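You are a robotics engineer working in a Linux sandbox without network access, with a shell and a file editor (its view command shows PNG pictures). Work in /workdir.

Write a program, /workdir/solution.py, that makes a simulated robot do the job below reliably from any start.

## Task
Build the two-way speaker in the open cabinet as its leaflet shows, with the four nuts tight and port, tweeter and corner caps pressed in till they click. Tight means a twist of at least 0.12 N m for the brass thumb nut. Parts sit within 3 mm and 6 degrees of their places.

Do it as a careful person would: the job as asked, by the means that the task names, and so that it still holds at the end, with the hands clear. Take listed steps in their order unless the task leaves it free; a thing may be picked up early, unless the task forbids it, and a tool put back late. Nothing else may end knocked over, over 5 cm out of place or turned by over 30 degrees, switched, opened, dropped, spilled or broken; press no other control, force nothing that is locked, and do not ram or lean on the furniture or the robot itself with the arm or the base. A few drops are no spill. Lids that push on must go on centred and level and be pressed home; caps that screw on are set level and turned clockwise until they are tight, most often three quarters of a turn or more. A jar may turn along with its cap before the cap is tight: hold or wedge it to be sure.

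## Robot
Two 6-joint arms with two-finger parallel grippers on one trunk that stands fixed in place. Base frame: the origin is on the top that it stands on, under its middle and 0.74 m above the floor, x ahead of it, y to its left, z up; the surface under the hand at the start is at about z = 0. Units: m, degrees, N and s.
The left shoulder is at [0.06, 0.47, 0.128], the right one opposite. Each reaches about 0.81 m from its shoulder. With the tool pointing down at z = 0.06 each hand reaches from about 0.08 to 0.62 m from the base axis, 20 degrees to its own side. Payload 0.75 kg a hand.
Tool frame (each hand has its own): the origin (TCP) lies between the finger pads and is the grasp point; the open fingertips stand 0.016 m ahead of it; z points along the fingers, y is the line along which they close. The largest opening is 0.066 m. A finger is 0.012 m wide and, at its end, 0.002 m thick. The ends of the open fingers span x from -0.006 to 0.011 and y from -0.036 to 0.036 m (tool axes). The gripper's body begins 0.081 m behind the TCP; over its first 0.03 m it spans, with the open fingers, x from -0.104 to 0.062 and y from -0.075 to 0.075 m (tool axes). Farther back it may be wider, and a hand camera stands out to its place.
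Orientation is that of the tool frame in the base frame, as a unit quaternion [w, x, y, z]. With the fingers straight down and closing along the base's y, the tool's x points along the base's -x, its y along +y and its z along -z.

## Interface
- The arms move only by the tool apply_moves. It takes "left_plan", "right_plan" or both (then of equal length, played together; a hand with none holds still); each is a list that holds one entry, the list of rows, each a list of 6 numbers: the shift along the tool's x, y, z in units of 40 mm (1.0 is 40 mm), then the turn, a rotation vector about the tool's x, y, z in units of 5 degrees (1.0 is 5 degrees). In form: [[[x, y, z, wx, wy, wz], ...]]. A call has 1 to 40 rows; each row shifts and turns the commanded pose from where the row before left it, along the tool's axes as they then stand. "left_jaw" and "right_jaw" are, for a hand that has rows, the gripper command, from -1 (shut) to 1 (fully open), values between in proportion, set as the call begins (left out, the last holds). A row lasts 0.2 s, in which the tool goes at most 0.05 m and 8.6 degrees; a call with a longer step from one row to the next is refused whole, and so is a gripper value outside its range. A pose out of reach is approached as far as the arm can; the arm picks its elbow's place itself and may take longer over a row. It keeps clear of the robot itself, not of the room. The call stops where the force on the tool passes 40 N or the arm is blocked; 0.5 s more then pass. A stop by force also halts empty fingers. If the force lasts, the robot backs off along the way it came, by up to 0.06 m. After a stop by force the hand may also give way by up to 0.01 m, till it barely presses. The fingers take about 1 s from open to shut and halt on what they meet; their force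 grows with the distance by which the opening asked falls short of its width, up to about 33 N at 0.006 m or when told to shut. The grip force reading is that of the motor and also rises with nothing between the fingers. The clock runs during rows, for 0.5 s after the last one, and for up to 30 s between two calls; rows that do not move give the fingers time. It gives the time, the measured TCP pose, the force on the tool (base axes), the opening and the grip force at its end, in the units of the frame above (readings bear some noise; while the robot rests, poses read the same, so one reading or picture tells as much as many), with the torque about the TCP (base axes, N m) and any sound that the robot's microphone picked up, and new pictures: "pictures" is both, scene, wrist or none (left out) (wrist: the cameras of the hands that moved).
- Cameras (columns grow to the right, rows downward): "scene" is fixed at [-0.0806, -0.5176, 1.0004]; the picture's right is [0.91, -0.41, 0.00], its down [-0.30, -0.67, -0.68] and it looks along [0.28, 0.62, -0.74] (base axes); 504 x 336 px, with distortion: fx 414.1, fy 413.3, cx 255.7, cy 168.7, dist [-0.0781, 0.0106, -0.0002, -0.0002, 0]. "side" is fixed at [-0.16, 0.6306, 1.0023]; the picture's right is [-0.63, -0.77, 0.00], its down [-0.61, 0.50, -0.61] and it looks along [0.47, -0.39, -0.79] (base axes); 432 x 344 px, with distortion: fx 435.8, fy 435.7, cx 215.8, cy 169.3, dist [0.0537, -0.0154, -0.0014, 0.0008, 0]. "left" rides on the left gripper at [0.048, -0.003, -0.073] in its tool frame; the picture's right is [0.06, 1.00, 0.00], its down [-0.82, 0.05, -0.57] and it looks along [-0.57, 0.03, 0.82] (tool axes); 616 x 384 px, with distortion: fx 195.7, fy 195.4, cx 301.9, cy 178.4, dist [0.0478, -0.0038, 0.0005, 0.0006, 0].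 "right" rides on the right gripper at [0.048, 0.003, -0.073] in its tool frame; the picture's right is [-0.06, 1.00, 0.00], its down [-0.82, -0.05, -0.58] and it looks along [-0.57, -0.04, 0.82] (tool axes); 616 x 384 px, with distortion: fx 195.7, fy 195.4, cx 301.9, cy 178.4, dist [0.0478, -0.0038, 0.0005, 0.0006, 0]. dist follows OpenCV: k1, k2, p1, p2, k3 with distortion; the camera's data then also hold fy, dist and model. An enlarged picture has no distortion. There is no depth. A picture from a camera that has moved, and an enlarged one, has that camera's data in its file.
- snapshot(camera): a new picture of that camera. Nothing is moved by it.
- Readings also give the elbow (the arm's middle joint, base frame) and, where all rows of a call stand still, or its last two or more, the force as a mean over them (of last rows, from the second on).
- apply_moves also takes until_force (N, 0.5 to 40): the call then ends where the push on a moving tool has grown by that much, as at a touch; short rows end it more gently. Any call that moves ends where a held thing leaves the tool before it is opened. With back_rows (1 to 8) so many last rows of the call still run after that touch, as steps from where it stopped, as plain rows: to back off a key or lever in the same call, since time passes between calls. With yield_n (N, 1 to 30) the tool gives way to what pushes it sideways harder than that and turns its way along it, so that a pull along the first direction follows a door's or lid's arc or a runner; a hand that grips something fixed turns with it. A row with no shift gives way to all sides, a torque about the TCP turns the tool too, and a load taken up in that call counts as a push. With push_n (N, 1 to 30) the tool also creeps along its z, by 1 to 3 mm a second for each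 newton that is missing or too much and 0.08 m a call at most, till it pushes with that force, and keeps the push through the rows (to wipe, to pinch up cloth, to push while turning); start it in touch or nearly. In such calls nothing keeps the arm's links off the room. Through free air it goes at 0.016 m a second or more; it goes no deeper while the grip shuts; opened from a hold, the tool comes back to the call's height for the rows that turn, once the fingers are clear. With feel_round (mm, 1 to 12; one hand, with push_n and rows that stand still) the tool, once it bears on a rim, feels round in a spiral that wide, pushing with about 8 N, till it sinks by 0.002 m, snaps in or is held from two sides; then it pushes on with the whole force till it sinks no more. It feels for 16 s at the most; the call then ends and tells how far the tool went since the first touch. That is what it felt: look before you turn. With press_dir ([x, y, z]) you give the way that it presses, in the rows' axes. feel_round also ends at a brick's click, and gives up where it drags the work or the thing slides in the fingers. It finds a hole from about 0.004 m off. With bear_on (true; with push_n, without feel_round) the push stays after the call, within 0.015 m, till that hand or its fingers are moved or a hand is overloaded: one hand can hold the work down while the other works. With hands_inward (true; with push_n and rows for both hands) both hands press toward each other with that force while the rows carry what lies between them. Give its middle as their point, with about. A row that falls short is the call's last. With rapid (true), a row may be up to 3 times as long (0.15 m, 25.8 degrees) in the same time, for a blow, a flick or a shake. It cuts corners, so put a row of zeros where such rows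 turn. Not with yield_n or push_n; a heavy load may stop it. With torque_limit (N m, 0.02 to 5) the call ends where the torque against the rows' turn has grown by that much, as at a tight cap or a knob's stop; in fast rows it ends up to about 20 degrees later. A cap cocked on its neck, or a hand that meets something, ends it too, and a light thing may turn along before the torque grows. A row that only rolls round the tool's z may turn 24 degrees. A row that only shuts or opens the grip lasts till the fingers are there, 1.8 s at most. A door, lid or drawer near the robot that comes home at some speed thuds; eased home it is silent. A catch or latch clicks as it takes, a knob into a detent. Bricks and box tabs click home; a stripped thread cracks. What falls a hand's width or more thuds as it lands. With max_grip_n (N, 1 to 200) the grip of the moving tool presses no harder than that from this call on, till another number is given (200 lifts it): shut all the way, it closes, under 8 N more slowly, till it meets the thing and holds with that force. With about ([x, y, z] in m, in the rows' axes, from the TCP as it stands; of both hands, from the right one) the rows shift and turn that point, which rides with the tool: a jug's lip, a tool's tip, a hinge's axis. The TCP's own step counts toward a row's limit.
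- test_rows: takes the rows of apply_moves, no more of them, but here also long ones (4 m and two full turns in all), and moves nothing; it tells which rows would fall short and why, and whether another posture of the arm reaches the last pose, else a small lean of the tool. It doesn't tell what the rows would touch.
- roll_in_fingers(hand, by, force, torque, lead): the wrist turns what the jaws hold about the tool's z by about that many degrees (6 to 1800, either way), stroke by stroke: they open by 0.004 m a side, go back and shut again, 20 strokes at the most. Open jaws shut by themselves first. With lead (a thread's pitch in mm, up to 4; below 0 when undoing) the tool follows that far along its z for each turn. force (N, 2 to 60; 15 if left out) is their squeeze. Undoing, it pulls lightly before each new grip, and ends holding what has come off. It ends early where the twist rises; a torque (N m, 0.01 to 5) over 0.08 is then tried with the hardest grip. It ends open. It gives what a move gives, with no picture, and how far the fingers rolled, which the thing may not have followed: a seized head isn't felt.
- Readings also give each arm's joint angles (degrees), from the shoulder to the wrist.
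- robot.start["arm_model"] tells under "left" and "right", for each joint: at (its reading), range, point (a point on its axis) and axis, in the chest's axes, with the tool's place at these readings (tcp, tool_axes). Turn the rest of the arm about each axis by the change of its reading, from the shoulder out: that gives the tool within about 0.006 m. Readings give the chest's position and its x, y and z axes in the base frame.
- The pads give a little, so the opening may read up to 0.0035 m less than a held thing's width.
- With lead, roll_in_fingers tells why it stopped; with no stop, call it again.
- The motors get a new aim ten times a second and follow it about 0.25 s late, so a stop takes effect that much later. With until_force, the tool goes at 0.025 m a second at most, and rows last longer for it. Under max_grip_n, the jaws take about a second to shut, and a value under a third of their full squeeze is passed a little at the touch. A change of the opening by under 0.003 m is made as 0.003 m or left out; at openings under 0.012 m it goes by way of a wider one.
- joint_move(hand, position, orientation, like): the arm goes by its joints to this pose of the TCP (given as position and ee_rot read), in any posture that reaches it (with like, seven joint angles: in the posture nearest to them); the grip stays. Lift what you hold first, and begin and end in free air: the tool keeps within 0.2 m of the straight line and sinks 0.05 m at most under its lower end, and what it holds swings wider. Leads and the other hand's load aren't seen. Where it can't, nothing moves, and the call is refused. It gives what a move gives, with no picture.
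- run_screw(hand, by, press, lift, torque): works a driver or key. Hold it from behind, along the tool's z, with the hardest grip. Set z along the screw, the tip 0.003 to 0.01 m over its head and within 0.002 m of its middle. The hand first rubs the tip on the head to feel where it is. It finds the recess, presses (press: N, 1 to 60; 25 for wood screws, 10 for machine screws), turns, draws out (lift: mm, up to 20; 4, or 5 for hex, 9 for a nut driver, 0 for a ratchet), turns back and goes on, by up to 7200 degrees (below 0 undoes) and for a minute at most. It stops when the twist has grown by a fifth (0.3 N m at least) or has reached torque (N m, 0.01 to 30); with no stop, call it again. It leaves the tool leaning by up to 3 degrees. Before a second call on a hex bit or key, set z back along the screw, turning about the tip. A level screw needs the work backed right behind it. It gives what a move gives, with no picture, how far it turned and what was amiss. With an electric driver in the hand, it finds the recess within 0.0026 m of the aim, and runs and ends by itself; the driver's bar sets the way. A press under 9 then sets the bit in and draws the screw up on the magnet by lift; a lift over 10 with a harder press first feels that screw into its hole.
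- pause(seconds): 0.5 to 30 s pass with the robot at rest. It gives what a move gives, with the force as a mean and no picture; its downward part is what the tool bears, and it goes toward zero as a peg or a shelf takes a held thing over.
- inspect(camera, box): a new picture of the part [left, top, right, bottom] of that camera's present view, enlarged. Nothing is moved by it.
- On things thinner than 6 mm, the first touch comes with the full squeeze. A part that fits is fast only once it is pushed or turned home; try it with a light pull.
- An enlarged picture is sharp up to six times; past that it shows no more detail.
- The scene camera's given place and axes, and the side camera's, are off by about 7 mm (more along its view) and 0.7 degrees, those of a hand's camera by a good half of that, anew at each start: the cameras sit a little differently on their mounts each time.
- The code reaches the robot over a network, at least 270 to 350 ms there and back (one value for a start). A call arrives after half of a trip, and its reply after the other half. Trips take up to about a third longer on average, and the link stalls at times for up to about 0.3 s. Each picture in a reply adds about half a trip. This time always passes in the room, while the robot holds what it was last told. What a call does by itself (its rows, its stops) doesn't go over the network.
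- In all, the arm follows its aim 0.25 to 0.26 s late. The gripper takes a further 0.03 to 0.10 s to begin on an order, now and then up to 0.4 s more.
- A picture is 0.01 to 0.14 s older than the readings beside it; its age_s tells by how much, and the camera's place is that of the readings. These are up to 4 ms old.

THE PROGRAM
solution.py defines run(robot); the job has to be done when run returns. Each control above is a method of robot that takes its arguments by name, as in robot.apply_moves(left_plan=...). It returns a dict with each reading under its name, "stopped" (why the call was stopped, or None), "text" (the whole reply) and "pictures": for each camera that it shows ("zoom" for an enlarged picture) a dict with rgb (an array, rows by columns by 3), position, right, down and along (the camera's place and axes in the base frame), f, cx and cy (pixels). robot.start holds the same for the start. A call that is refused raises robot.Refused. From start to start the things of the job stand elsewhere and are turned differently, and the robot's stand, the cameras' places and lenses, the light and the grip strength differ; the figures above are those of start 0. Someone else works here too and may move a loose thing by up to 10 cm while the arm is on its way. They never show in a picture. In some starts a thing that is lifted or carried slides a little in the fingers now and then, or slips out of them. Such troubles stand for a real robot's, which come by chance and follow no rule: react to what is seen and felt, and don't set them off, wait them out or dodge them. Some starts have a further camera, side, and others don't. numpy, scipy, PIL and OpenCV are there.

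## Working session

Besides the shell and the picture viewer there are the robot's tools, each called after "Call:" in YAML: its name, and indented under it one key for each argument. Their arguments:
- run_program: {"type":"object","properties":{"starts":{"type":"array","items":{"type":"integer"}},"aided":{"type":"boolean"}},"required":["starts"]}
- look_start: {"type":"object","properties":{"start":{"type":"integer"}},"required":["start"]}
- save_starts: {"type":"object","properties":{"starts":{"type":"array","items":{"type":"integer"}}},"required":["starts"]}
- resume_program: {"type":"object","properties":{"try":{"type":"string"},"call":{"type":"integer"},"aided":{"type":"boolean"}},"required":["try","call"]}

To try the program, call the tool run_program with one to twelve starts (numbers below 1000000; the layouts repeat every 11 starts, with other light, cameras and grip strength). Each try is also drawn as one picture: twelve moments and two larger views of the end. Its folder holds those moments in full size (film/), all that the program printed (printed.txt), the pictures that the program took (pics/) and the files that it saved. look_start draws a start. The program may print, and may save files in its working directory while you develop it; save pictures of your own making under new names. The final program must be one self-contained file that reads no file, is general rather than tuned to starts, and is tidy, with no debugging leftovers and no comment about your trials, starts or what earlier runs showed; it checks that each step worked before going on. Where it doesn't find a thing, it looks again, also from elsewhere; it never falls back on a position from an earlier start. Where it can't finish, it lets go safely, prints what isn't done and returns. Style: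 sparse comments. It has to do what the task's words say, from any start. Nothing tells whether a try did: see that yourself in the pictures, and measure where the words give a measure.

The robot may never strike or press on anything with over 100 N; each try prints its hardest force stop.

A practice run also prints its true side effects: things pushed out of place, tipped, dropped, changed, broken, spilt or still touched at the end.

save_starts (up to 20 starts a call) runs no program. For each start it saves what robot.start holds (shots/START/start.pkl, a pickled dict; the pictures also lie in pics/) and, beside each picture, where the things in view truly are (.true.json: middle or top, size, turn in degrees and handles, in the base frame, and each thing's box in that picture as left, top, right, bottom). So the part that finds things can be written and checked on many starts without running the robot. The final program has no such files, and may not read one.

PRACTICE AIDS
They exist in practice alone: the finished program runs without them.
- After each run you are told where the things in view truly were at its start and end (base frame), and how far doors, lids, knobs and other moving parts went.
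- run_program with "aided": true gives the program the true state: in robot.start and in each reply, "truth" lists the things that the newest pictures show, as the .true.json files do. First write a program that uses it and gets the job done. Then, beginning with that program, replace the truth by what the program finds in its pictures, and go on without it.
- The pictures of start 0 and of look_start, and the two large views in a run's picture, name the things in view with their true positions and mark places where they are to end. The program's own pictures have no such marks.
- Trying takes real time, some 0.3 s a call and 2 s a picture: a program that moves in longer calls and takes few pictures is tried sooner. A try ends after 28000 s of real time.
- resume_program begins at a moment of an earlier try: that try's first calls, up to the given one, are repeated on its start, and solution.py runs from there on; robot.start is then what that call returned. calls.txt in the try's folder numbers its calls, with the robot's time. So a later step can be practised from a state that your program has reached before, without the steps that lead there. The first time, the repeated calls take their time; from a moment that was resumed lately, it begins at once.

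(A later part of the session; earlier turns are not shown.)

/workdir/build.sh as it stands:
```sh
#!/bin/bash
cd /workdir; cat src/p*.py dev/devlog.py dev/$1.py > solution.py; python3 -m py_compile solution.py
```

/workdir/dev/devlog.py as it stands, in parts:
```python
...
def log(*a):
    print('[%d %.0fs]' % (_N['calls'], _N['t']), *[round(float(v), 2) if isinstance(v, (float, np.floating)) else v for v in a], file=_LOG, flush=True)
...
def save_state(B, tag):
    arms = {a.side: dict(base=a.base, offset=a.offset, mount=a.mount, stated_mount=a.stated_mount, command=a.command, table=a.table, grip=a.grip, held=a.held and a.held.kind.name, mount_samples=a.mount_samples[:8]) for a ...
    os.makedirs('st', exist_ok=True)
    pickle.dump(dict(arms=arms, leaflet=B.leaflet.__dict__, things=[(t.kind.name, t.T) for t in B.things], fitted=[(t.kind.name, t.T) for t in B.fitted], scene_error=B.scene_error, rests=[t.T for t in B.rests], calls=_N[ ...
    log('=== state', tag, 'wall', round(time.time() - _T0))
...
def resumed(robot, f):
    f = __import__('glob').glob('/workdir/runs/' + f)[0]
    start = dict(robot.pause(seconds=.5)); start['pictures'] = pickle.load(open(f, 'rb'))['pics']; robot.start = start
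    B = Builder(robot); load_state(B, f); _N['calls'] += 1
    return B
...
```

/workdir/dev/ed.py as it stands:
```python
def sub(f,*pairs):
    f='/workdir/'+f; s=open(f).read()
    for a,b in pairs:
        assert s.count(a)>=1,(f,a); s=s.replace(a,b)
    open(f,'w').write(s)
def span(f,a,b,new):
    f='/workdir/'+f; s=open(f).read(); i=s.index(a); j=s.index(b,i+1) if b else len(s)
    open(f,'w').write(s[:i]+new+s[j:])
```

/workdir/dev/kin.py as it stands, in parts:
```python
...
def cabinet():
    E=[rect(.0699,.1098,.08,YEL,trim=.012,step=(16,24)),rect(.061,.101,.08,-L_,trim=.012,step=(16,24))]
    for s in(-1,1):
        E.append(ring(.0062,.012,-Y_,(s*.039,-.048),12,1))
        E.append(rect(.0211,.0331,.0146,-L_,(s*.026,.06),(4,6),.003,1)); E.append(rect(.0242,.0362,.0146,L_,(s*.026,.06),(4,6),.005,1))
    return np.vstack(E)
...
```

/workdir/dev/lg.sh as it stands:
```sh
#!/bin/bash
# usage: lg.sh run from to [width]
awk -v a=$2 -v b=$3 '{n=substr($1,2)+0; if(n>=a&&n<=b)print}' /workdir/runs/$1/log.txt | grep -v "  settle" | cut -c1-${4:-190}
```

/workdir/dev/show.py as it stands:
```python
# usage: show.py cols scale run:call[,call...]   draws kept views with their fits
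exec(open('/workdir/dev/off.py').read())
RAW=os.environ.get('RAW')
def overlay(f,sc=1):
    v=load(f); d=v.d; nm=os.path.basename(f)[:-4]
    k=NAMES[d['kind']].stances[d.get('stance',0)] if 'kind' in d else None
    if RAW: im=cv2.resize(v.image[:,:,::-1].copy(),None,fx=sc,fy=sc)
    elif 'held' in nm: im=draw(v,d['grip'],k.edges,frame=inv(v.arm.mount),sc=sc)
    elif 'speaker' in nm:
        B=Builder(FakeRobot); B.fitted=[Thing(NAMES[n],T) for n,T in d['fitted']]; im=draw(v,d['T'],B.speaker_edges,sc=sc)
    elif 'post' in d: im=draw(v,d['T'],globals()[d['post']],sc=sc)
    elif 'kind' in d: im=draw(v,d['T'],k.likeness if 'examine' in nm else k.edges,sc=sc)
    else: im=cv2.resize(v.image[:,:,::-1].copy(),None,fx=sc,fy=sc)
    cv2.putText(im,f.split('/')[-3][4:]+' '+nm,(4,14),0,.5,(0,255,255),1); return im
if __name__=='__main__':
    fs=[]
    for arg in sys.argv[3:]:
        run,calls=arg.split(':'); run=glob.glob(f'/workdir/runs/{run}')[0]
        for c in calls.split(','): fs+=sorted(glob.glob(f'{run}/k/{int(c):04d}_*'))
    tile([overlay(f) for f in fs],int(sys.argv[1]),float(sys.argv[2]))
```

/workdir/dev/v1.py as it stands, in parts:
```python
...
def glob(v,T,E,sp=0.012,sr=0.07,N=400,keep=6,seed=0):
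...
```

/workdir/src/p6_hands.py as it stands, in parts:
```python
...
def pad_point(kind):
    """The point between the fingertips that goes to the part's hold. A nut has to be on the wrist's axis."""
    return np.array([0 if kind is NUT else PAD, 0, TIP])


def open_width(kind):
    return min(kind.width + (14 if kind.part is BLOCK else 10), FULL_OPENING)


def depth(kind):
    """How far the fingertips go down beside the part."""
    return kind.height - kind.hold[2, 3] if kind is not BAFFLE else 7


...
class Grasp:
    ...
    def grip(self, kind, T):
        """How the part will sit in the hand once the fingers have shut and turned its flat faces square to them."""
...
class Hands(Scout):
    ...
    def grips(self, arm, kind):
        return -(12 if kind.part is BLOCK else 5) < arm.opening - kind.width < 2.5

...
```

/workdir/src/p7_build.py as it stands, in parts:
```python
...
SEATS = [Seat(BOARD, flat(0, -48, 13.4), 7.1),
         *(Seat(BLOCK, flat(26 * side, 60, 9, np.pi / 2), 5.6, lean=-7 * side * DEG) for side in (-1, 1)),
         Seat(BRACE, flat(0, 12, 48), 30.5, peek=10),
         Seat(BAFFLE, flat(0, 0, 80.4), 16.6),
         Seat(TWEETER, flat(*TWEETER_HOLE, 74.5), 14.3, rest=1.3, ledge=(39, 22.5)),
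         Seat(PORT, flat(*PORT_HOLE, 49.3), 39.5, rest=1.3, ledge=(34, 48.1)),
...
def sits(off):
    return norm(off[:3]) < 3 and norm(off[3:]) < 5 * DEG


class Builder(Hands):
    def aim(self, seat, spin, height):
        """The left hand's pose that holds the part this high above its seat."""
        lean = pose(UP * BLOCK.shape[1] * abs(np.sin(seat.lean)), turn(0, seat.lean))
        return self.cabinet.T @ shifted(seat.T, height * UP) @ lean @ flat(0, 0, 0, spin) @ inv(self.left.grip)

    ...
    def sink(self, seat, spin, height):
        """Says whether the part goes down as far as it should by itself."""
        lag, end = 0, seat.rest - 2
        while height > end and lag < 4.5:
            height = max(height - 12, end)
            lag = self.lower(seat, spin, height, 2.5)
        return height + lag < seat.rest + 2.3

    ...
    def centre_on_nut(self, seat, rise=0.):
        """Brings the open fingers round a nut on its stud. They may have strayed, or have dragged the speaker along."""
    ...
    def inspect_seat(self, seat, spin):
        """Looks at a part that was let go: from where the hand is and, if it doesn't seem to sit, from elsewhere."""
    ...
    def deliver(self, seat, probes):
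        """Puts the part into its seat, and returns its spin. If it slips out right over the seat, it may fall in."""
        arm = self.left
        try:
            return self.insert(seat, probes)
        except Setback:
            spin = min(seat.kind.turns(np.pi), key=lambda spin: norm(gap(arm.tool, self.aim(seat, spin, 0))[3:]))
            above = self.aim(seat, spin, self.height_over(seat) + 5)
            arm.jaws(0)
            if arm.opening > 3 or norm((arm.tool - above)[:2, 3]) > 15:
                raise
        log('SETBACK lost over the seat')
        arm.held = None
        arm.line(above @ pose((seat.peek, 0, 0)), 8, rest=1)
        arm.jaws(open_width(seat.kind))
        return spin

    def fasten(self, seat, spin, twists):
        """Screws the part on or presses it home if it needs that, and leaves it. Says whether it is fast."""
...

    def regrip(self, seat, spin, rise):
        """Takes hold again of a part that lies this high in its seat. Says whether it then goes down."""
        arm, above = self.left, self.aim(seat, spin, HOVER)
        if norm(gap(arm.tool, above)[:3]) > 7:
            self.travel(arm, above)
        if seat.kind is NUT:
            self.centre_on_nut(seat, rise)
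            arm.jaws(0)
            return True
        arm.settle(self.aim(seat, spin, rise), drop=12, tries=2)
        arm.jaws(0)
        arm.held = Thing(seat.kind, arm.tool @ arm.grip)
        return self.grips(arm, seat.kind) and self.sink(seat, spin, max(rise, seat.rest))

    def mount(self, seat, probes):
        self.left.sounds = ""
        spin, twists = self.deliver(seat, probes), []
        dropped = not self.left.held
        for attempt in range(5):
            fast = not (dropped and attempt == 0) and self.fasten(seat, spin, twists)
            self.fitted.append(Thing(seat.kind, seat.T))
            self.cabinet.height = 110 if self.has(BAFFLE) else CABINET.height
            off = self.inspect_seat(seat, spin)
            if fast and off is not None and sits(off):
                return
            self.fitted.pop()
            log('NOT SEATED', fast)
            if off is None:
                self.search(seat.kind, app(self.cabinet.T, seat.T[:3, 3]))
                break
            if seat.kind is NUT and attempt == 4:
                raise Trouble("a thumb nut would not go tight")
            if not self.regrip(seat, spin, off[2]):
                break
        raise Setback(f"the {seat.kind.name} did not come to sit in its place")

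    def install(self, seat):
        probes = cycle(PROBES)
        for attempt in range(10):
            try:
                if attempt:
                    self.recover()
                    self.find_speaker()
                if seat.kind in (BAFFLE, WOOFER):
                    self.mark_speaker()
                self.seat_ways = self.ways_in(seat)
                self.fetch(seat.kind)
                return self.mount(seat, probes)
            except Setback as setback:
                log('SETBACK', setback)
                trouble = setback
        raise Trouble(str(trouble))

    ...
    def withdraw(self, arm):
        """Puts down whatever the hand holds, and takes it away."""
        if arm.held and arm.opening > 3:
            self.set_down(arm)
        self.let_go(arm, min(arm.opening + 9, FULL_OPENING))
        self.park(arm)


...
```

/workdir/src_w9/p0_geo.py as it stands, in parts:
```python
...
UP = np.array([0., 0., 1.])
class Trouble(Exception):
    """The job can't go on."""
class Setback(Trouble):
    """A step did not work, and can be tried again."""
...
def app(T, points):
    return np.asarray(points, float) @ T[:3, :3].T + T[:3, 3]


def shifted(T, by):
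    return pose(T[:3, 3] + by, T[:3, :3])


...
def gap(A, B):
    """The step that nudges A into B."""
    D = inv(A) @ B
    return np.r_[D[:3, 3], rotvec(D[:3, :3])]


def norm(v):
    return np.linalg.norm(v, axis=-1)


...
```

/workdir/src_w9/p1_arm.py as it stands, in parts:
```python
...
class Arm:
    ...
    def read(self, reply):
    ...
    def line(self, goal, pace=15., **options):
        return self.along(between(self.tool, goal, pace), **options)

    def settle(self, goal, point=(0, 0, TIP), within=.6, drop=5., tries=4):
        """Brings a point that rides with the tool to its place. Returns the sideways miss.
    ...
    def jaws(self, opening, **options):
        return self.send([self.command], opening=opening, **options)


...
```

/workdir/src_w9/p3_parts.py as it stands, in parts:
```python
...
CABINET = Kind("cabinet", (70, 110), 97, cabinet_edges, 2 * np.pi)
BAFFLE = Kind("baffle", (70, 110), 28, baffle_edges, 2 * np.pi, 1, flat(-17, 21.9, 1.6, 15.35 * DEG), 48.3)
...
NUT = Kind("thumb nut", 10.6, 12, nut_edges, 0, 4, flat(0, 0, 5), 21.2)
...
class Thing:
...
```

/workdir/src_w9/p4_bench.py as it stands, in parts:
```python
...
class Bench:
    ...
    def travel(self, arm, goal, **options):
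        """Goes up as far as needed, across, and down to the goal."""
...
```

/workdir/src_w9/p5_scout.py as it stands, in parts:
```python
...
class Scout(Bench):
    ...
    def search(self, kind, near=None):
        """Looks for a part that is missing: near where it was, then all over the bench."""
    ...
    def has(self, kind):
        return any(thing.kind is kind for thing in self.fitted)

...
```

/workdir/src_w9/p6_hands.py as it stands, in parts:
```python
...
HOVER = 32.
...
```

View /tmp/m.png

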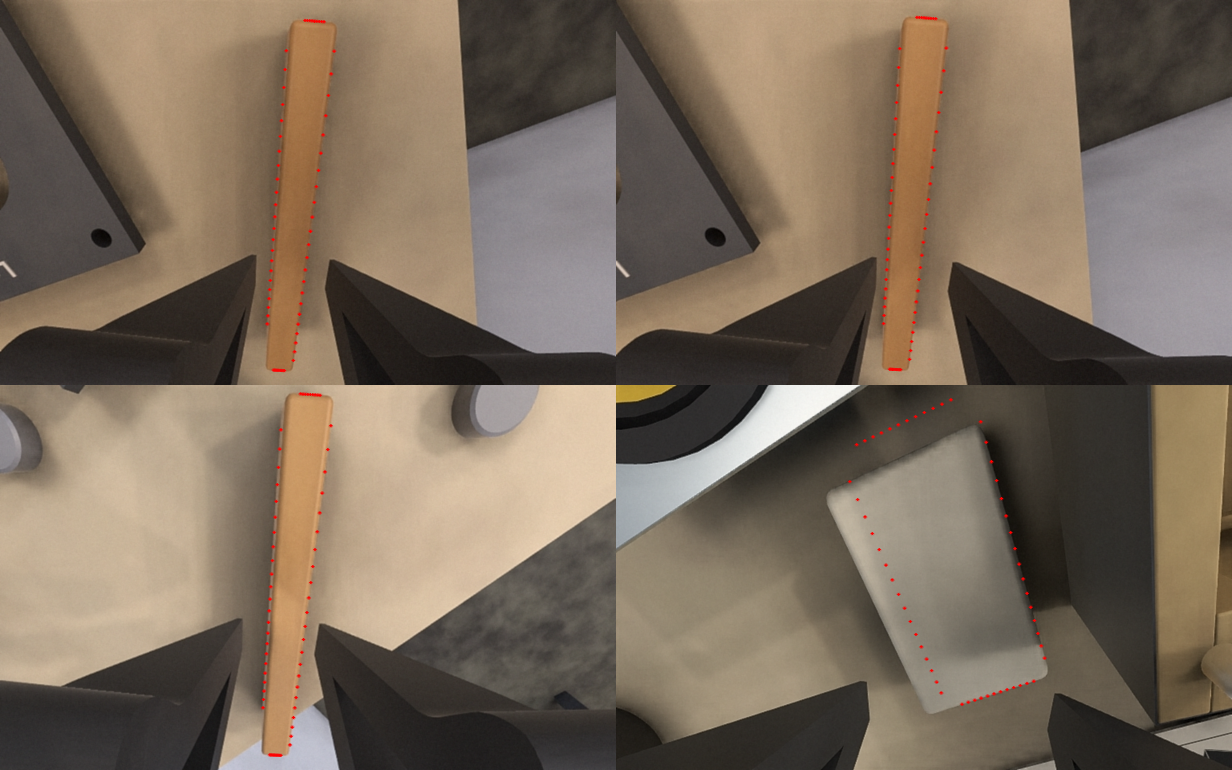

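```bash
cd /workdir && cat dev/drop.py dev/perch.py; cat > dev/fall.py <<'E'
def main(robot):
    f, n = open('/workdir/dev/resume.txt').read().split()
    B = resumed(robot, f)
    start_in, done = Builder.start_in, set()
    def s(B, seat, spin):
        if id(seat) in done or seat.kind in (BAFFLE,): return start_in(B, seat, spin)
        done.add(id(seat)); arm = B.left
        arm.settle(B.aim(seat, spin, seat.entry + 2), arm.grip[:3, 3], 1, 5, 1)
        thing, arm.held = arm.held, None
        arm.jaws(arm.opening + 10); arm.line(shifted(arm.tool, UP * (depth(seat.kind) + 6)), 8); arm.held = thing
        log('DROPPED', seat.kind.name)
        raise Setback('test drop')
    Builder.start_in = s
    try:
        for seat in SEATS[len(B.fitted):int(n)]:
            B.install(seat); save_state(B, seat.kind.name.split()[-1])
        print('DONE')
    except Trouble as t:
        log('TROUBLE', t); print('TROUBLE', len(B.fitted), t)
    B.withdraw(B.left); B.withdraw(B.right)
E
echo "036_start92/st/0059_survey.pkl 20" > dev/resume.txt; ./build.sh fall
```

```text
def main(robot):
    import copy
    B = Builder(robot); B.prepare(); save_state(B, 'survey')
    rnd = np.random.default_rng(int(robot.start['left_position'][1] * 1e4 + robot.start['right_position'][2] * 1e7) % 100000)
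    kinds = [NUT, CAP, BRACE, PORT, TWEETER, BLOCK]
    order = [kinds[i] for i in rnd.permutation(6)]
    order = [BRACE] + [k for k in order if k is not BRACE] + [PORT, CAP, BRACE, NUT]
    arm = B.left
    for kind in order:
        if _N['calls'] > 800: break
        try:
            B.upset.discard(kind)
            B.seat_ways = [(s, 0.) for s in kind.turns()]
            B.fetch(kind)
            others = B.loose(kind); count = kind.count; kind.count = 1
            decoy = copy.copy(kind); decoy.part = decoy
            for t in others: t.kind = decoy
            # a roomy place, the hand tipped the other way
            grid = lattice((200, -40), (480, 500), 20).reshape(-1, 3)
            room = np.minimum(B.room(grid + 4 * UP, B.things + B.rests), B.cabinet.distance(grid + 4 * UP) - 40)
            pitch, h = rnd.uniform(28, 42) * DEG, rnd.uniform(45, 80) + kind.height / 2
            T = None
            for k in np.argsort(-room)[:60]:
                for yaw in rnd.permutation(12) * 30 * DEG:
                    U = pose(grid[k] + UP * (h + 16), downward(yaw) @ turn(0, pitch + (kind is BLOCK) * .25))
                    if T is None and arm.reaches(U, 5 * DEG) and B.clearance(arm, [U], 66) > 5: T = U
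            B.travel(arm, T)
            arm.jaws(66); arm.held = None
            robot.pause(seconds=1.)
            log('DROPPED', kind.name, T[:3, 3], pitch / DEG)
            c0 = _N['calls']
            B.seat_ways = [(s, 0.) for s in kind.turns()]
            try:
                B.search(kind, T[:3, 3])
                B.fetch(kind)
                log('RIGHTED', kind.name, _N['calls'] - c0)
                B.set_down(arm)
                B.examine(B.loose(kind)[0])
            finally:
                kind.count = count
                for t in others: t.kind = kind
        except Trouble as t:
            log('TROUBLE', kind.name, t)
            try: B.recover()
            except Trouble as t: log('TROUBLE2', t)
        save_state(B, 'drop')
    B.withdraw(B.left); B.withdraw(B.right)
def main(robot):
    B = Builder(robot); B.prepare(); save_state(B, 'survey')
    rnd = np.random.default_rng(int(robot.start['left_position'][1] * 1e4 + robot.start['right_position'][2] * 1e7) % 100000)
    arm = B.left
    def drop(seat, xy):
        kind = seat.kind
        B.seat_ways = B.ways_in(seat); B.fetch(kind)
        spin = B.best_spin(seat, (0, B.height_over(seat)))
        T = B.aim(seat, spin, B.height_over(seat) + 12)
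        T = shifted(T, app(B.cabinet.T, (*xy, 0)) - app(B.cabinet.T, (*seat.T[:2, 3], 0)))
        B.travel(arm, T); arm.jaws(min(kind.width + 12, 66)); arm.held = None; robot.pause(seconds=1.)
        log('DROPPED', kind.name, xy); c0 = _N['calls']; before = list(B.loose(kind))
        try:
            B.search(kind, T[:3, 3] + np.r_[rnd.normal(size=2) * 15, 0])
            new = [t for t in B.loose(kind) if t not in before]
            log('FOUND', [t.T[:3, 3] for t in new])
            loose = B.loose
            B.loose = lambda k: [t for t in loose(k) if t not in before] or loose(k)
            try: B.install(seat)
            finally: del B.loose
            log('INSTALLED', kind.name, _N['calls'] - c0)
        except Trouble as t:
            log('TROUBLE', kind.name, t)
            try: B.recover()
            except Trouble as t: log('TROUBLE2', t)
        save_state(B, 'drop')
    S = lambda kind: [s for s in SEATS if s.kind is kind]
    B.install(S(BAFFLE)[0]); save_state(B, 'baffle')
    drop(S(TWEETER)[0], (rnd.uniform(-30, 30), 24))
    drop(S(PORT)[0], (rnd.uniform(0, 45), 22))
    B.install(S(WOOFER)[0]); save_state(B, 'woofer')
    a = rnd.uniform(0, 6.28); cone = lambda a: (23 * np.cos(a), 23 * np.sin(a) - 40)
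    drop(S(WASHER)[0], (rnd.uniform(-50, 50), 23))
    drop(S(WASHER)[1], cone(a))
    drop(S(NUT)[0], (rnd.uniform(-50, 50), 23))
    drop(S(CAP)[0], (rnd.uniform(-50, 50), 23))
    drop(S(NUT)[1], cone(a + 2))
    drop(S(CAP)[1], cone(a + 4))
    B.withdraw(B.left); B.withdraw(B.right)
```

Call:
resume_program:
  try: "036_start92"
  call: 59

```text
start 92: the program ran to its end; ended at 1893 s after 870 calls; force stops 49, the hardest at 43 N; side effects: none; picture: runs/037_start92/film.png
truly, at the start (base frame, m): open speaker cabinet middle [0.36, 0.19, 0.049], turned -90.0 degrees; crossover board middle [0.161, 0.248, 0.013], turned -158.0 degrees; wooden brace middle [0.455, 0.469, 0.015], turned -8.0 degrees; damping block middle [0.181, 0.151, 0.015], turned 109.0 degrees; damping block middle [0.617, -0.112, 0.015], turned 161.0 degrees; speaker baffle middle [0.358, 0.349, 0.026], turned -89.0 degrees; square woofer middle [0.341, 0.039, 0.028], turned 177.0 degrees; orange washer middle [0.266, -0.169, 0.003], turned 6.0 degrees; orange washer middle [0.257, -0.104, 0.003], turned 25.0 degrees; orange washer middle [0.263, 0.054, 0.003], turned 153.0 degrees; orange washer middle [0.491, -0.075, 0.003], turned 130.0 degrees; port tube middle [0.435, -0.127, 0.024], turned 30.0 degrees; dome tweeter middle [0.186, 0.061, 0.014], turned 168.0 degrees; brass thumb nut middle [0.43, 0.054, 0.006], turned -122.0 degrees; grey corner cap middle [0.274, 0.515, 0.007], turned -4.0 degrees; brass thumb nut middle [0.149, -0.15, 0.006], turned 70.0 degrees
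truly, at the end (base frame, m): open speaker cabinet middle [0.378, 0.192, 0.049], turned -89.0 degrees; crossover board middle [0.33, 0.19, 0.026], turned -89.0 degrees; wooden brace middle [0.455, 0.469, 0.015], turned -8.0 degrees; damping block middle [0.438, 0.219, 0.024], turned -89.0 degrees; damping block middle [0.108, 0.113, 0.015], turned -1.0 degrees; speaker baffle middle [0.358, 0.349, 0.026], turned -89.0 degrees; square woofer middle [0.341, 0.039, 0.028], turned 177.0 degrees; orange washer middle [0.266, -0.169, 0.003], turned 6.0 degrees; orange washer middle [0.257, -0.104, 0.003], turned 25.0 degrees; orange washer middle [0.263, 0.054, 0.003], turned 153.0 degrees; orange washer middle [0.491, -0.075, 0.003], turned 130.0 degrees; port tube middle [0.435, -0.127, 0.024], turned 30.0 degrees; dome tweeter middle [0.186, 0.061, 0.014], turned 168.0 degrees; brass thumb nut middle [0.43, 0.054, 0.006], turned -122.0 degrees; grey corner cap middle [0.274, 0.515, 0.007], turned -4.0 degrees; brass thumb nut middle [0.149, -0.15, 0.006], turned 70.0 degrees
TROUBLE 1 the damping block would not go in
```

```bash
cd /workdir && dev/lg.sh 037_start92 59 260 150 | grep -v "identify\|~ apply\|speaker\|seat both" | head -90
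```

```text
[62 140s] sight crossover 0.88 96 [-0.21 -0.27  0.42]
[66 148s] take crossover left spin 0.0 pitch 0.0 skew 0.0 cant 0.0 room 18.81 miss 0.79 high 0.35
[67 149s] shut 32.8 32.8
[69 153s] SETBACK the crossover slipped out of the fingers
[74 159s] watch 5 0.93 0.94 215 [ 0.15 -0.    0.  ] [-0.   -0.   -0.01]
[78 169s] sight crossover 0.89 102 [-0.83 -0.72 -0.06]
[82 176s] take crossover left spin 180.0 pitch 0.0 skew 0.0 cant 0.0 room 26.4 miss 0.38 high 0.71
[83 178s] shut 32.8 32.5
[86 180s] held crossover 0.83 69 [0.16 0.23 0.46] [ 0.11 -0.1  -0.07]
[88 186s] held crossover 0.9 75 [-0.06 -0.06  0.07] [-0.11  0.04 -0.08]
[92 192s] held crossover 0.75 62 [ 0.03 -0.04 -0.  ] [-0.09  0.    0.05]
[98 200s] DROPPED crossover
[99 202s] SETBACK lost over the seat
[103 206s] seat crossover 0.78 87 [0.6  0.04 0.01] [0.   0.01 0.55]
[103 206s] NOT SEATED False
[109 219s] lower -2.0 [-0.45  0.07  0.98] [-4.0, 5.3, 1.4] 32.8
[114 225s] seat crossover 0.79 92 [0.9  0.07 0.02] [-0.    0.    0.28]
[114 225s] === state crossover wall 100
[116 232s] sight damping block 0.72 42 [-1.1  -0.54 -0.14]
[126 248s] take damping block left spin 180.0 pitch 0.0 skew 0.0 cant 0.0 room 15.97 miss 1.05 high 0.51
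[127 250s] shut 38.6 33.1
[130 252s] held damping block 0.98 47 [-0.27  0.19 -3.99] [ 0.05  0.3  -0.01]
[133 263s] held damping block 1.0 48 [-0.01  0.07 -0.07] [ 0.1  -0.11 -0.04]
[137 268s] held damping block 1.0 48 [-0.04  0.    0.05] [0.05 0.25 0.01]
[143 277s] DROPPED damping block
[144 278s] SETBACK lost over the seat
[148 284s] seat damping block 0.97 56 [-0.02 -0.36 -0.  ] [-0.   -0.    0.71]
[148 284s] NOT SEATED False
[156 300s] SETBACK the damping block did not come to sit in its place
[159 305s] fallen damping block []
[161 308s] fallen damping block []
[163 311s] fallen damping block []
[165 314s] fallen damping block []
[189 357s] leaflet 200.0 0.51 94 [541.73 202.62   0.02] 1.19
[191 372s] watch 5 0.89 0.9 208 [-10.07   0.45   0.  ] [-0.   -0.    3.34]
[196 386s] examine damping block [(0, -52, 0.24), (1, -999, 0.0), (2, -999, 0.0)] [601.06  -6.79]
[199 398s] examine damping block [(0, -19, 0.43), (2, -33, 0.39), (1, -41, 0.32)] [607.73 -10.27]
[202 410s] examine damping block [(0, -999, 0.0), (1, -999, 0.0), (2, -999, 0.0)] [607.19 -16.16]
[204 417s] fallen damping block []
[206 420s] fallen damping block []
[208 424s] fallen damping block [(0.87, 2, array([685., -10.])), (0.71, 2, array([651., -12.]))]
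[210 428s] examine damping block [(0, -45, 0.23), (2, -66, 0.2), (1, -999, 0.0)] [681.4  -10.16]
[213 440s] examine damping block [(0, -37, 0.34), (1, -49, 0.28), (2, -70, 0.26)] [686.25  -8.9 ]
[216 453s] examine damping block [(0, -40, 0.24), (1, -62, 0.21), (2, -65, 0.2)] [700.27 -15.11]
[218 459s] examine damping block [(0, -999, 0.0), (1, -999, 0.0), (2, -999, 0.0)] [650.89 -11.56]
[221 471s] examine damping block [(0, -28, 0.36), (2, -50, 0.29), (1, -61, 0.25)] [648.29 -13.4 ]
[224 483s] examine damping block [(0, -999, 0.0), (1, -999, 0.0), (2, -999, 0.0)] [650.89 -11.56]
[226 490s] fallen damping block []
[249 530s] leaflet 200.0 0.5 95 [542.14 200.68  -0.48] 1.33
[249 530s] fallen damping block [(0.62, 2, array([602., -20.]))]
[252 553s] examine damping block [(0, -52, 0.24), (1, -999, 0.0), (2, -999, 0.0)] [597.16  -9.66]
[255 564s] examine damping block [(0, -12, 0.47), (2, -48, 0.31), (1, -50, 0.24)] [601.96  -4.43]
[258 577s] examine damping block [(0, -999, 0.0), (1, -999, 0.0), (2, -999, 0.0)] [602.2 -19.6]
[260 582s] examine damping block [(0, 50, 1.0), (1, -26, 0.42), (2, -38, 0.38)] [ 619.99 -113.04]
```

```bash
cd /workdir && awk '{n=substr($1,2)+0; if(n>=143&&n<=159)print}' runs/037_start92/log.txt | cut -c1-230; sed -n 143,160p runs/037_start92/calls.txt | tr '\n' ';'; python3 dev/show.py 2 1 037_start92:147,148,159
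```

```text
[143 277s] DROPPED damping block
[144 278s] SETBACK lost over the seat
[147 284s] speaker 0.93 0.94 100 [-0.35  0.04 -0.  ] [-0.   -0.   -0.12]
[148 284s] seat both 0.97 [-0.02 -0.36 -0.  ] 0.97 [-0.02 -0.3  -0.29]
[148 284s] seat damping block 0.97 56 [-0.02 -0.36 -0.  ] [-0.   -0.    0.71]
[148 284s] NOT SEATED False
[152 294s]   settle [ 0.89  2.05 -1.06] [ 0.22 -0.11 -0.05  0.14 -0.01  0.02] [38.32 25.58 87.89 -5.43 70.33 41.8 ]
[155 299s]   settle [-0.04  0.47  0.42] [-0.   -0.11  0.25  0.08 -0.43  0.15] [38.1  25.58 88.19 -5.49 69.91 41.93]
[156 300s] SETBACK the damping block did not come to sit in its place
[159 305s] identify damping block []
[159 305s] fallen damping block []
143 276.8 s apply_moves;144 278.4 s apply_moves;145 281.6 s apply_moves;146 283.5 s apply_moves;147 283.8 s snapshot;148 284.3 s inspect;149 286.9 s apply_moves;150 288.9 s apply_moves;151 291.6 s apply_moves;152 294.0 s apply_moves;153 295.2 s apply_moves;154 296.7 s apply_moves;155 298.6 s apply_moves;156 300.4 s apply_moves;157 301.4 s apply_moves;158 305.1 s apply_moves;159 305.4 s inspect;160 308.0 s apply_moves;
```

View /tmp/m.png

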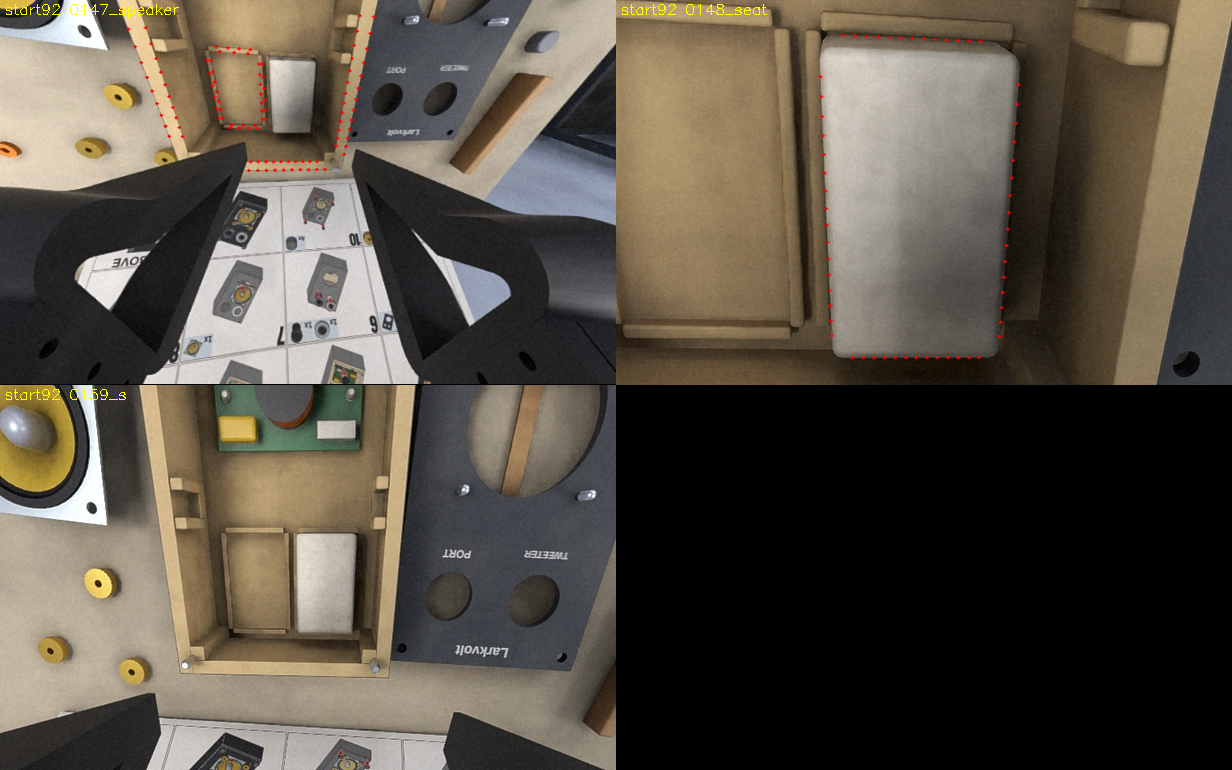

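```bash
cd /workdir && python3 - <<'E'
exec(open('dev/ed.py').read())
sub('src/p7_build.py',("        arm.jaws(open_width(seat.kind))\n        return spin","        arm.jaws(seat.kind.width + 7)\n        return spin"))
span('src/p7_build.py','    def regrip(','    def install(','''    def regrip(self, seat, spin, rise):
        """Takes hold again of a part that lies this high in its seat, and lets it sink."""
        arm, kind = self.left, seat.kind
        arm.grip = shifted(arm.grip, pad_point(kind) - app(arm.grip, kind.hold[:3, 3]))
        if norm(gap(arm.tool, self.aim(seat, spin, HOVER))[:3]) > 7:
            self.travel(arm, self.aim(seat, spin, HOVER))
        if kind is NUT:
            self.centre_on_nut(seat, rise)
        else:
            arm.settle(self.aim(seat, spin, rise), drop=12, tries=2)
        arm.jaws(0)
        if kind is not NUT and self.grips(arm, kind):
            arm.held = Thing(kind, arm.tool @ arm.grip)
            if not self.sink(seat, spin, max(rise, seat.rest)):
                raise Setback(f"the {kind.name} is stuck above its place")

    def mount(self, seat, probes):
        self.left.sounds = ""
        spin, twists = self.deliver(seat, probes), []
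        fast = not (seat.kind is NUT or seat.ledge)
        for attempt in range(5):
            if self.left.held or attempt:
                fast = self.fasten(seat, spin, twists)
            self.fitted.append(Thing(seat.kind, seat.T))
            self.cabinet.height = 110 if self.has(BAFFLE) else CABINET.height
            off = self.inspect_seat(seat, spin)
            if fast and off is not None and sits(off):
                return
            self.fitted.pop()
            log('NOT SEATED', fast)
            if off is None:
                self.search(seat.kind, app(self.cabinet.T, seat.T[:3, 3]))
                break
            if attempt == 4:
                raise Trouble(f"the {seat.kind.name} could not be made fast")
            self.regrip(seat, spin, off[2])
        raise Setback(f"the {seat.kind.name} did not come to sit in its place")

''')
E
./build.sh fall
```

```text
(no output)
```

Call:
resume_program:
  try: "036_start92"
  call: 59

```text
start 92: the program ran to its end; ended at 372 s after 110 calls; force stops 0; side effects: none; picture: runs/038_start92/film.png
truly, at the start (base frame, m): open speaker cabinet middle [0.36, 0.19, 0.049], turned -90.0 degrees; crossover board middle [0.161, 0.248, 0.013], turned -158.0 degrees; wooden brace middle [0.455, 0.469, 0.015], turned -8.0 degrees; damping block middle [0.181, 0.151, 0.015], turned 109.0 degrees; damping block middle [0.617, -0.112, 0.015], turned 161.0 degrees; speaker baffle middle [0.358, 0.349, 0.026], turned -89.0 degrees; square woofer middle [0.341, 0.039, 0.028], turned 177.0 degrees; orange washer middle [0.266, -0.169, 0.003], turned 6.0 degrees; orange washer middle [0.257, -0.104, 0.003], turned 25.0 degrees; orange washer middle [0.263, 0.054, 0.003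], turned 153.0 degrees; orange washer middle [0.491, -0.075, 0.003], turned 130.0 degrees; port tube middle [0.435, -0.127, 0.024], turned 30.0 degrees; dome tweeter middle [0.186, 0.061, 0.014], turned 168.0 degrees; brass thumb nut middle [0.43, 0.054, 0.006], turned -122.0 degrees; grey corner cap middle [0.274, 0.515, 0.007], turned -4.0 degrees; brass thumb nut middle [0.149, -0.15, 0.006], turned 70.0 degrees
truly, at the end (base frame, m): open speaker cabinet middle [0.36, 0.19, 0.049], turned -90.0 degrees; crossover board middle [0.342, 0.191, 0.027], turned 90.0 degrees; wooden brace middle [0.455, 0.469, 0.015], turned -8.0 degrees; damping block middle [0.181, 0.151, 0.015], turned 109.0 degrees; damping block middle [0.617, -0.112, 0.015], turned 161.0 degrees; speaker baffle middle [0.358, 0.349, 0.026], turned -89.0 degrees; square woofer middle [0.341, 0.039, 0.028], turned 177.0 degrees; orange washer middle [0.266, -0.169, 0.003], turned 6.0 degrees; orange washer middle [0.257, -0.104, 0.003], turned 25.0 degrees; orange washer middle [0.263, 0.054, 0.003], turned 153.0 degrees; orange washer middle [0.491, -0.075, 0.003], turned 130.0 degrees; port tube middle [0.435, -0.127, 0.024], turned 30.0 degrees; dome tweeter middle [0.186, 0.061, 0.014], turned 168.0 degrees; brass thumb nut middle [0.43, 0.054, 0.006], turned -122.0 degrees; grey corner cap middle [0.274, 0.515, 0.007], turned -4.0 degrees; brass thumb nut middle [0.149, -0.15, 0.006], turned 70.0 degrees
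TROUBLE 0 no crossover was found
```

```bash
cd /workdir && dev/lg.sh 038_start92 59 112 150 | grep -v "identify\|speaker\|seat both" | head -50; ls runs/038_start92/k | tr '\n' ' ' | cut -c1-700
```

```text
[62 140s] sight crossover 0.88 96 [-0.07 -0.26  0.39]
[66 148s] take crossover left spin 0.0 pitch 0.0 skew 0.0 cant 0.0 room 18.81 miss 0.48 high -1.04
[67 150s] shut 32.8 33.3
[70 153s] held crossover 0.89 73 [-0.35  0.04 -0.03] [-0.02  0.19  0.05]
[72 160s] held crossover 0.9 74 [-0.05 -0.04  0.07] [-0.21  0.01 -0.09]
[75 166s]   ~ apply_moves {'stopped': 'stopped in row 9 (left hand): the held thing left the tool; the commanded pose is now the measured one'}
[76 166s] SETBACK lost over the seat
[80 171s] seat crossover 0.21 24 [ 2.76 -1.04  0.  ] [-0.    0.   -0.17]
[83 175s] seat crossover 0.21 24 [-0.53  0.15  0.  ] [ 0.  -0.  -0.3]
[86 181s] seat crossover 0.24 28 [0.12 0.22 0.  ] [ 0.   -0.    0.27]
[86 181s] NOT SEATED True
[88 184s] fallen crossover []
[90 187s] fallen crossover []
[92 190s] fallen crossover []
[94 193s] fallen crossover []
0062_sight.pkl 0070_held.pkl 0072_held.pkl 0073_speaker.pkl 0079_speaker.pkl 0080_seat.pkl 0082_speaker.pkl 0083_seat.pkl 0085_speaker.pkl 0086_seat.pkl 0088_s.pkl 0090_s.pkl 0092_s.pkl 0094_s.pkl 0097_s.pkl 0099_s.pkl 0101_s.pkl 0103_s.pkl 0106_s.pkl 0108_s.pkl 0110_s.pkl 0112_s.pkl 0114_s.pkl 0116_s.pkl 0118_s.pkl 0121_s.pkl 0123_s.pkl 0125_s.pkl 0127_s.pkl 0130_s.pkl 0132_s.pkl 0134_s.pkl 0136_s.pkl 0138_s.pkl 0140_s.pkl 0142_s.pkl 0145_s.pkl 0147_s.pkl 0149_s.pkl 0151_s.pkl 0154_s.pkl 0156_s.pkl 0158_s.pkl 0160_s.pkl 0162_s.pkl 0164_s.pkl 0166_s.pkl 
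```

```bash
cd /workdir && python3 dev/show.py 2 1 038_start92:79,80,86,88; python3 - <<'E'
import glob,re
# every slip-out: run, call, part, what came just before
for f in sorted(glob.glob('runs/0[23][0-9]_*/log.txt')):
    L=open(f).read().split('\n')
    for i,l in enumerate(L):
        if 'left the tool' in l:
            prev=[x for x in L[:i] if re.search(r'\] (shut|held|speaker|post|lower|watch|set down)',x)][-1]
            take=[x for x in L[:i] if '] take ' in x]
            n=int(l[1:].split()[0]); m=int(prev[1:].split()[0])
            print(f.split('/')[1],n,take[-1].split('take ')[1].split(' spin')[0] if take else '?','| after',prev.split('] ')[1].split()[0],'+',n-m, re.search(r'row \d+',l)[0])
E
```

```text
021_start1 362 woofer left | after shut + 2 row 4
023_start26 472 washer right | after held + 1 row 7
023_start26 507 washer right | after held + 1 row 4
023_start27 69 crossover left | after held + 1 row 7
023_start28 230 baffle left | after held + 1 row 4
023_start28 693 thumb nut left | after held + 1 row 7
023_start28 775 thumb nut left | after lower + 48 row 1
024_start9 507 thumb nut left | after held + 1 row 18
026_start48 1029 thumb nut left | after lower + 48 row 1
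026_start50 261 baffle left | after held + 1 row 4
028_start41 294 tweeter right | after shut + 2 row 4
028_start41 342 tweeter left | after held + 1 row 15
028_start48 664 thumb nut right | after held + 1 row 6
028_start902 463 washer left | after held + 1 row 21
030_start61 293 baffle left | after held + 1 row 4
030_start66 205 baffle left | after shut + 2 row 4
030_start66 277 tweeter left | after shut + 2 row 1
033_start77 385 port left | after held + 1 row 20
033_start78 439 washer left | after held + 1 row 27
033_start80 100 crossover left | after held + 1 row 4
033_start80 850 thumb nut right | after shut + 3 row 1
033_start80 878 thumb nut right | after held + 1 row 11
036_start91 73 crossover left | after held + 2 row 10
036_start92 68 crossover left | after shut + 2 row 4
036_start92 93 crossover left | after speaker + 2 row 5
037_start92 69 crossover left | after shut + 2 row 4
038_start92 75 crossover left | after speaker + 2 row 9
```

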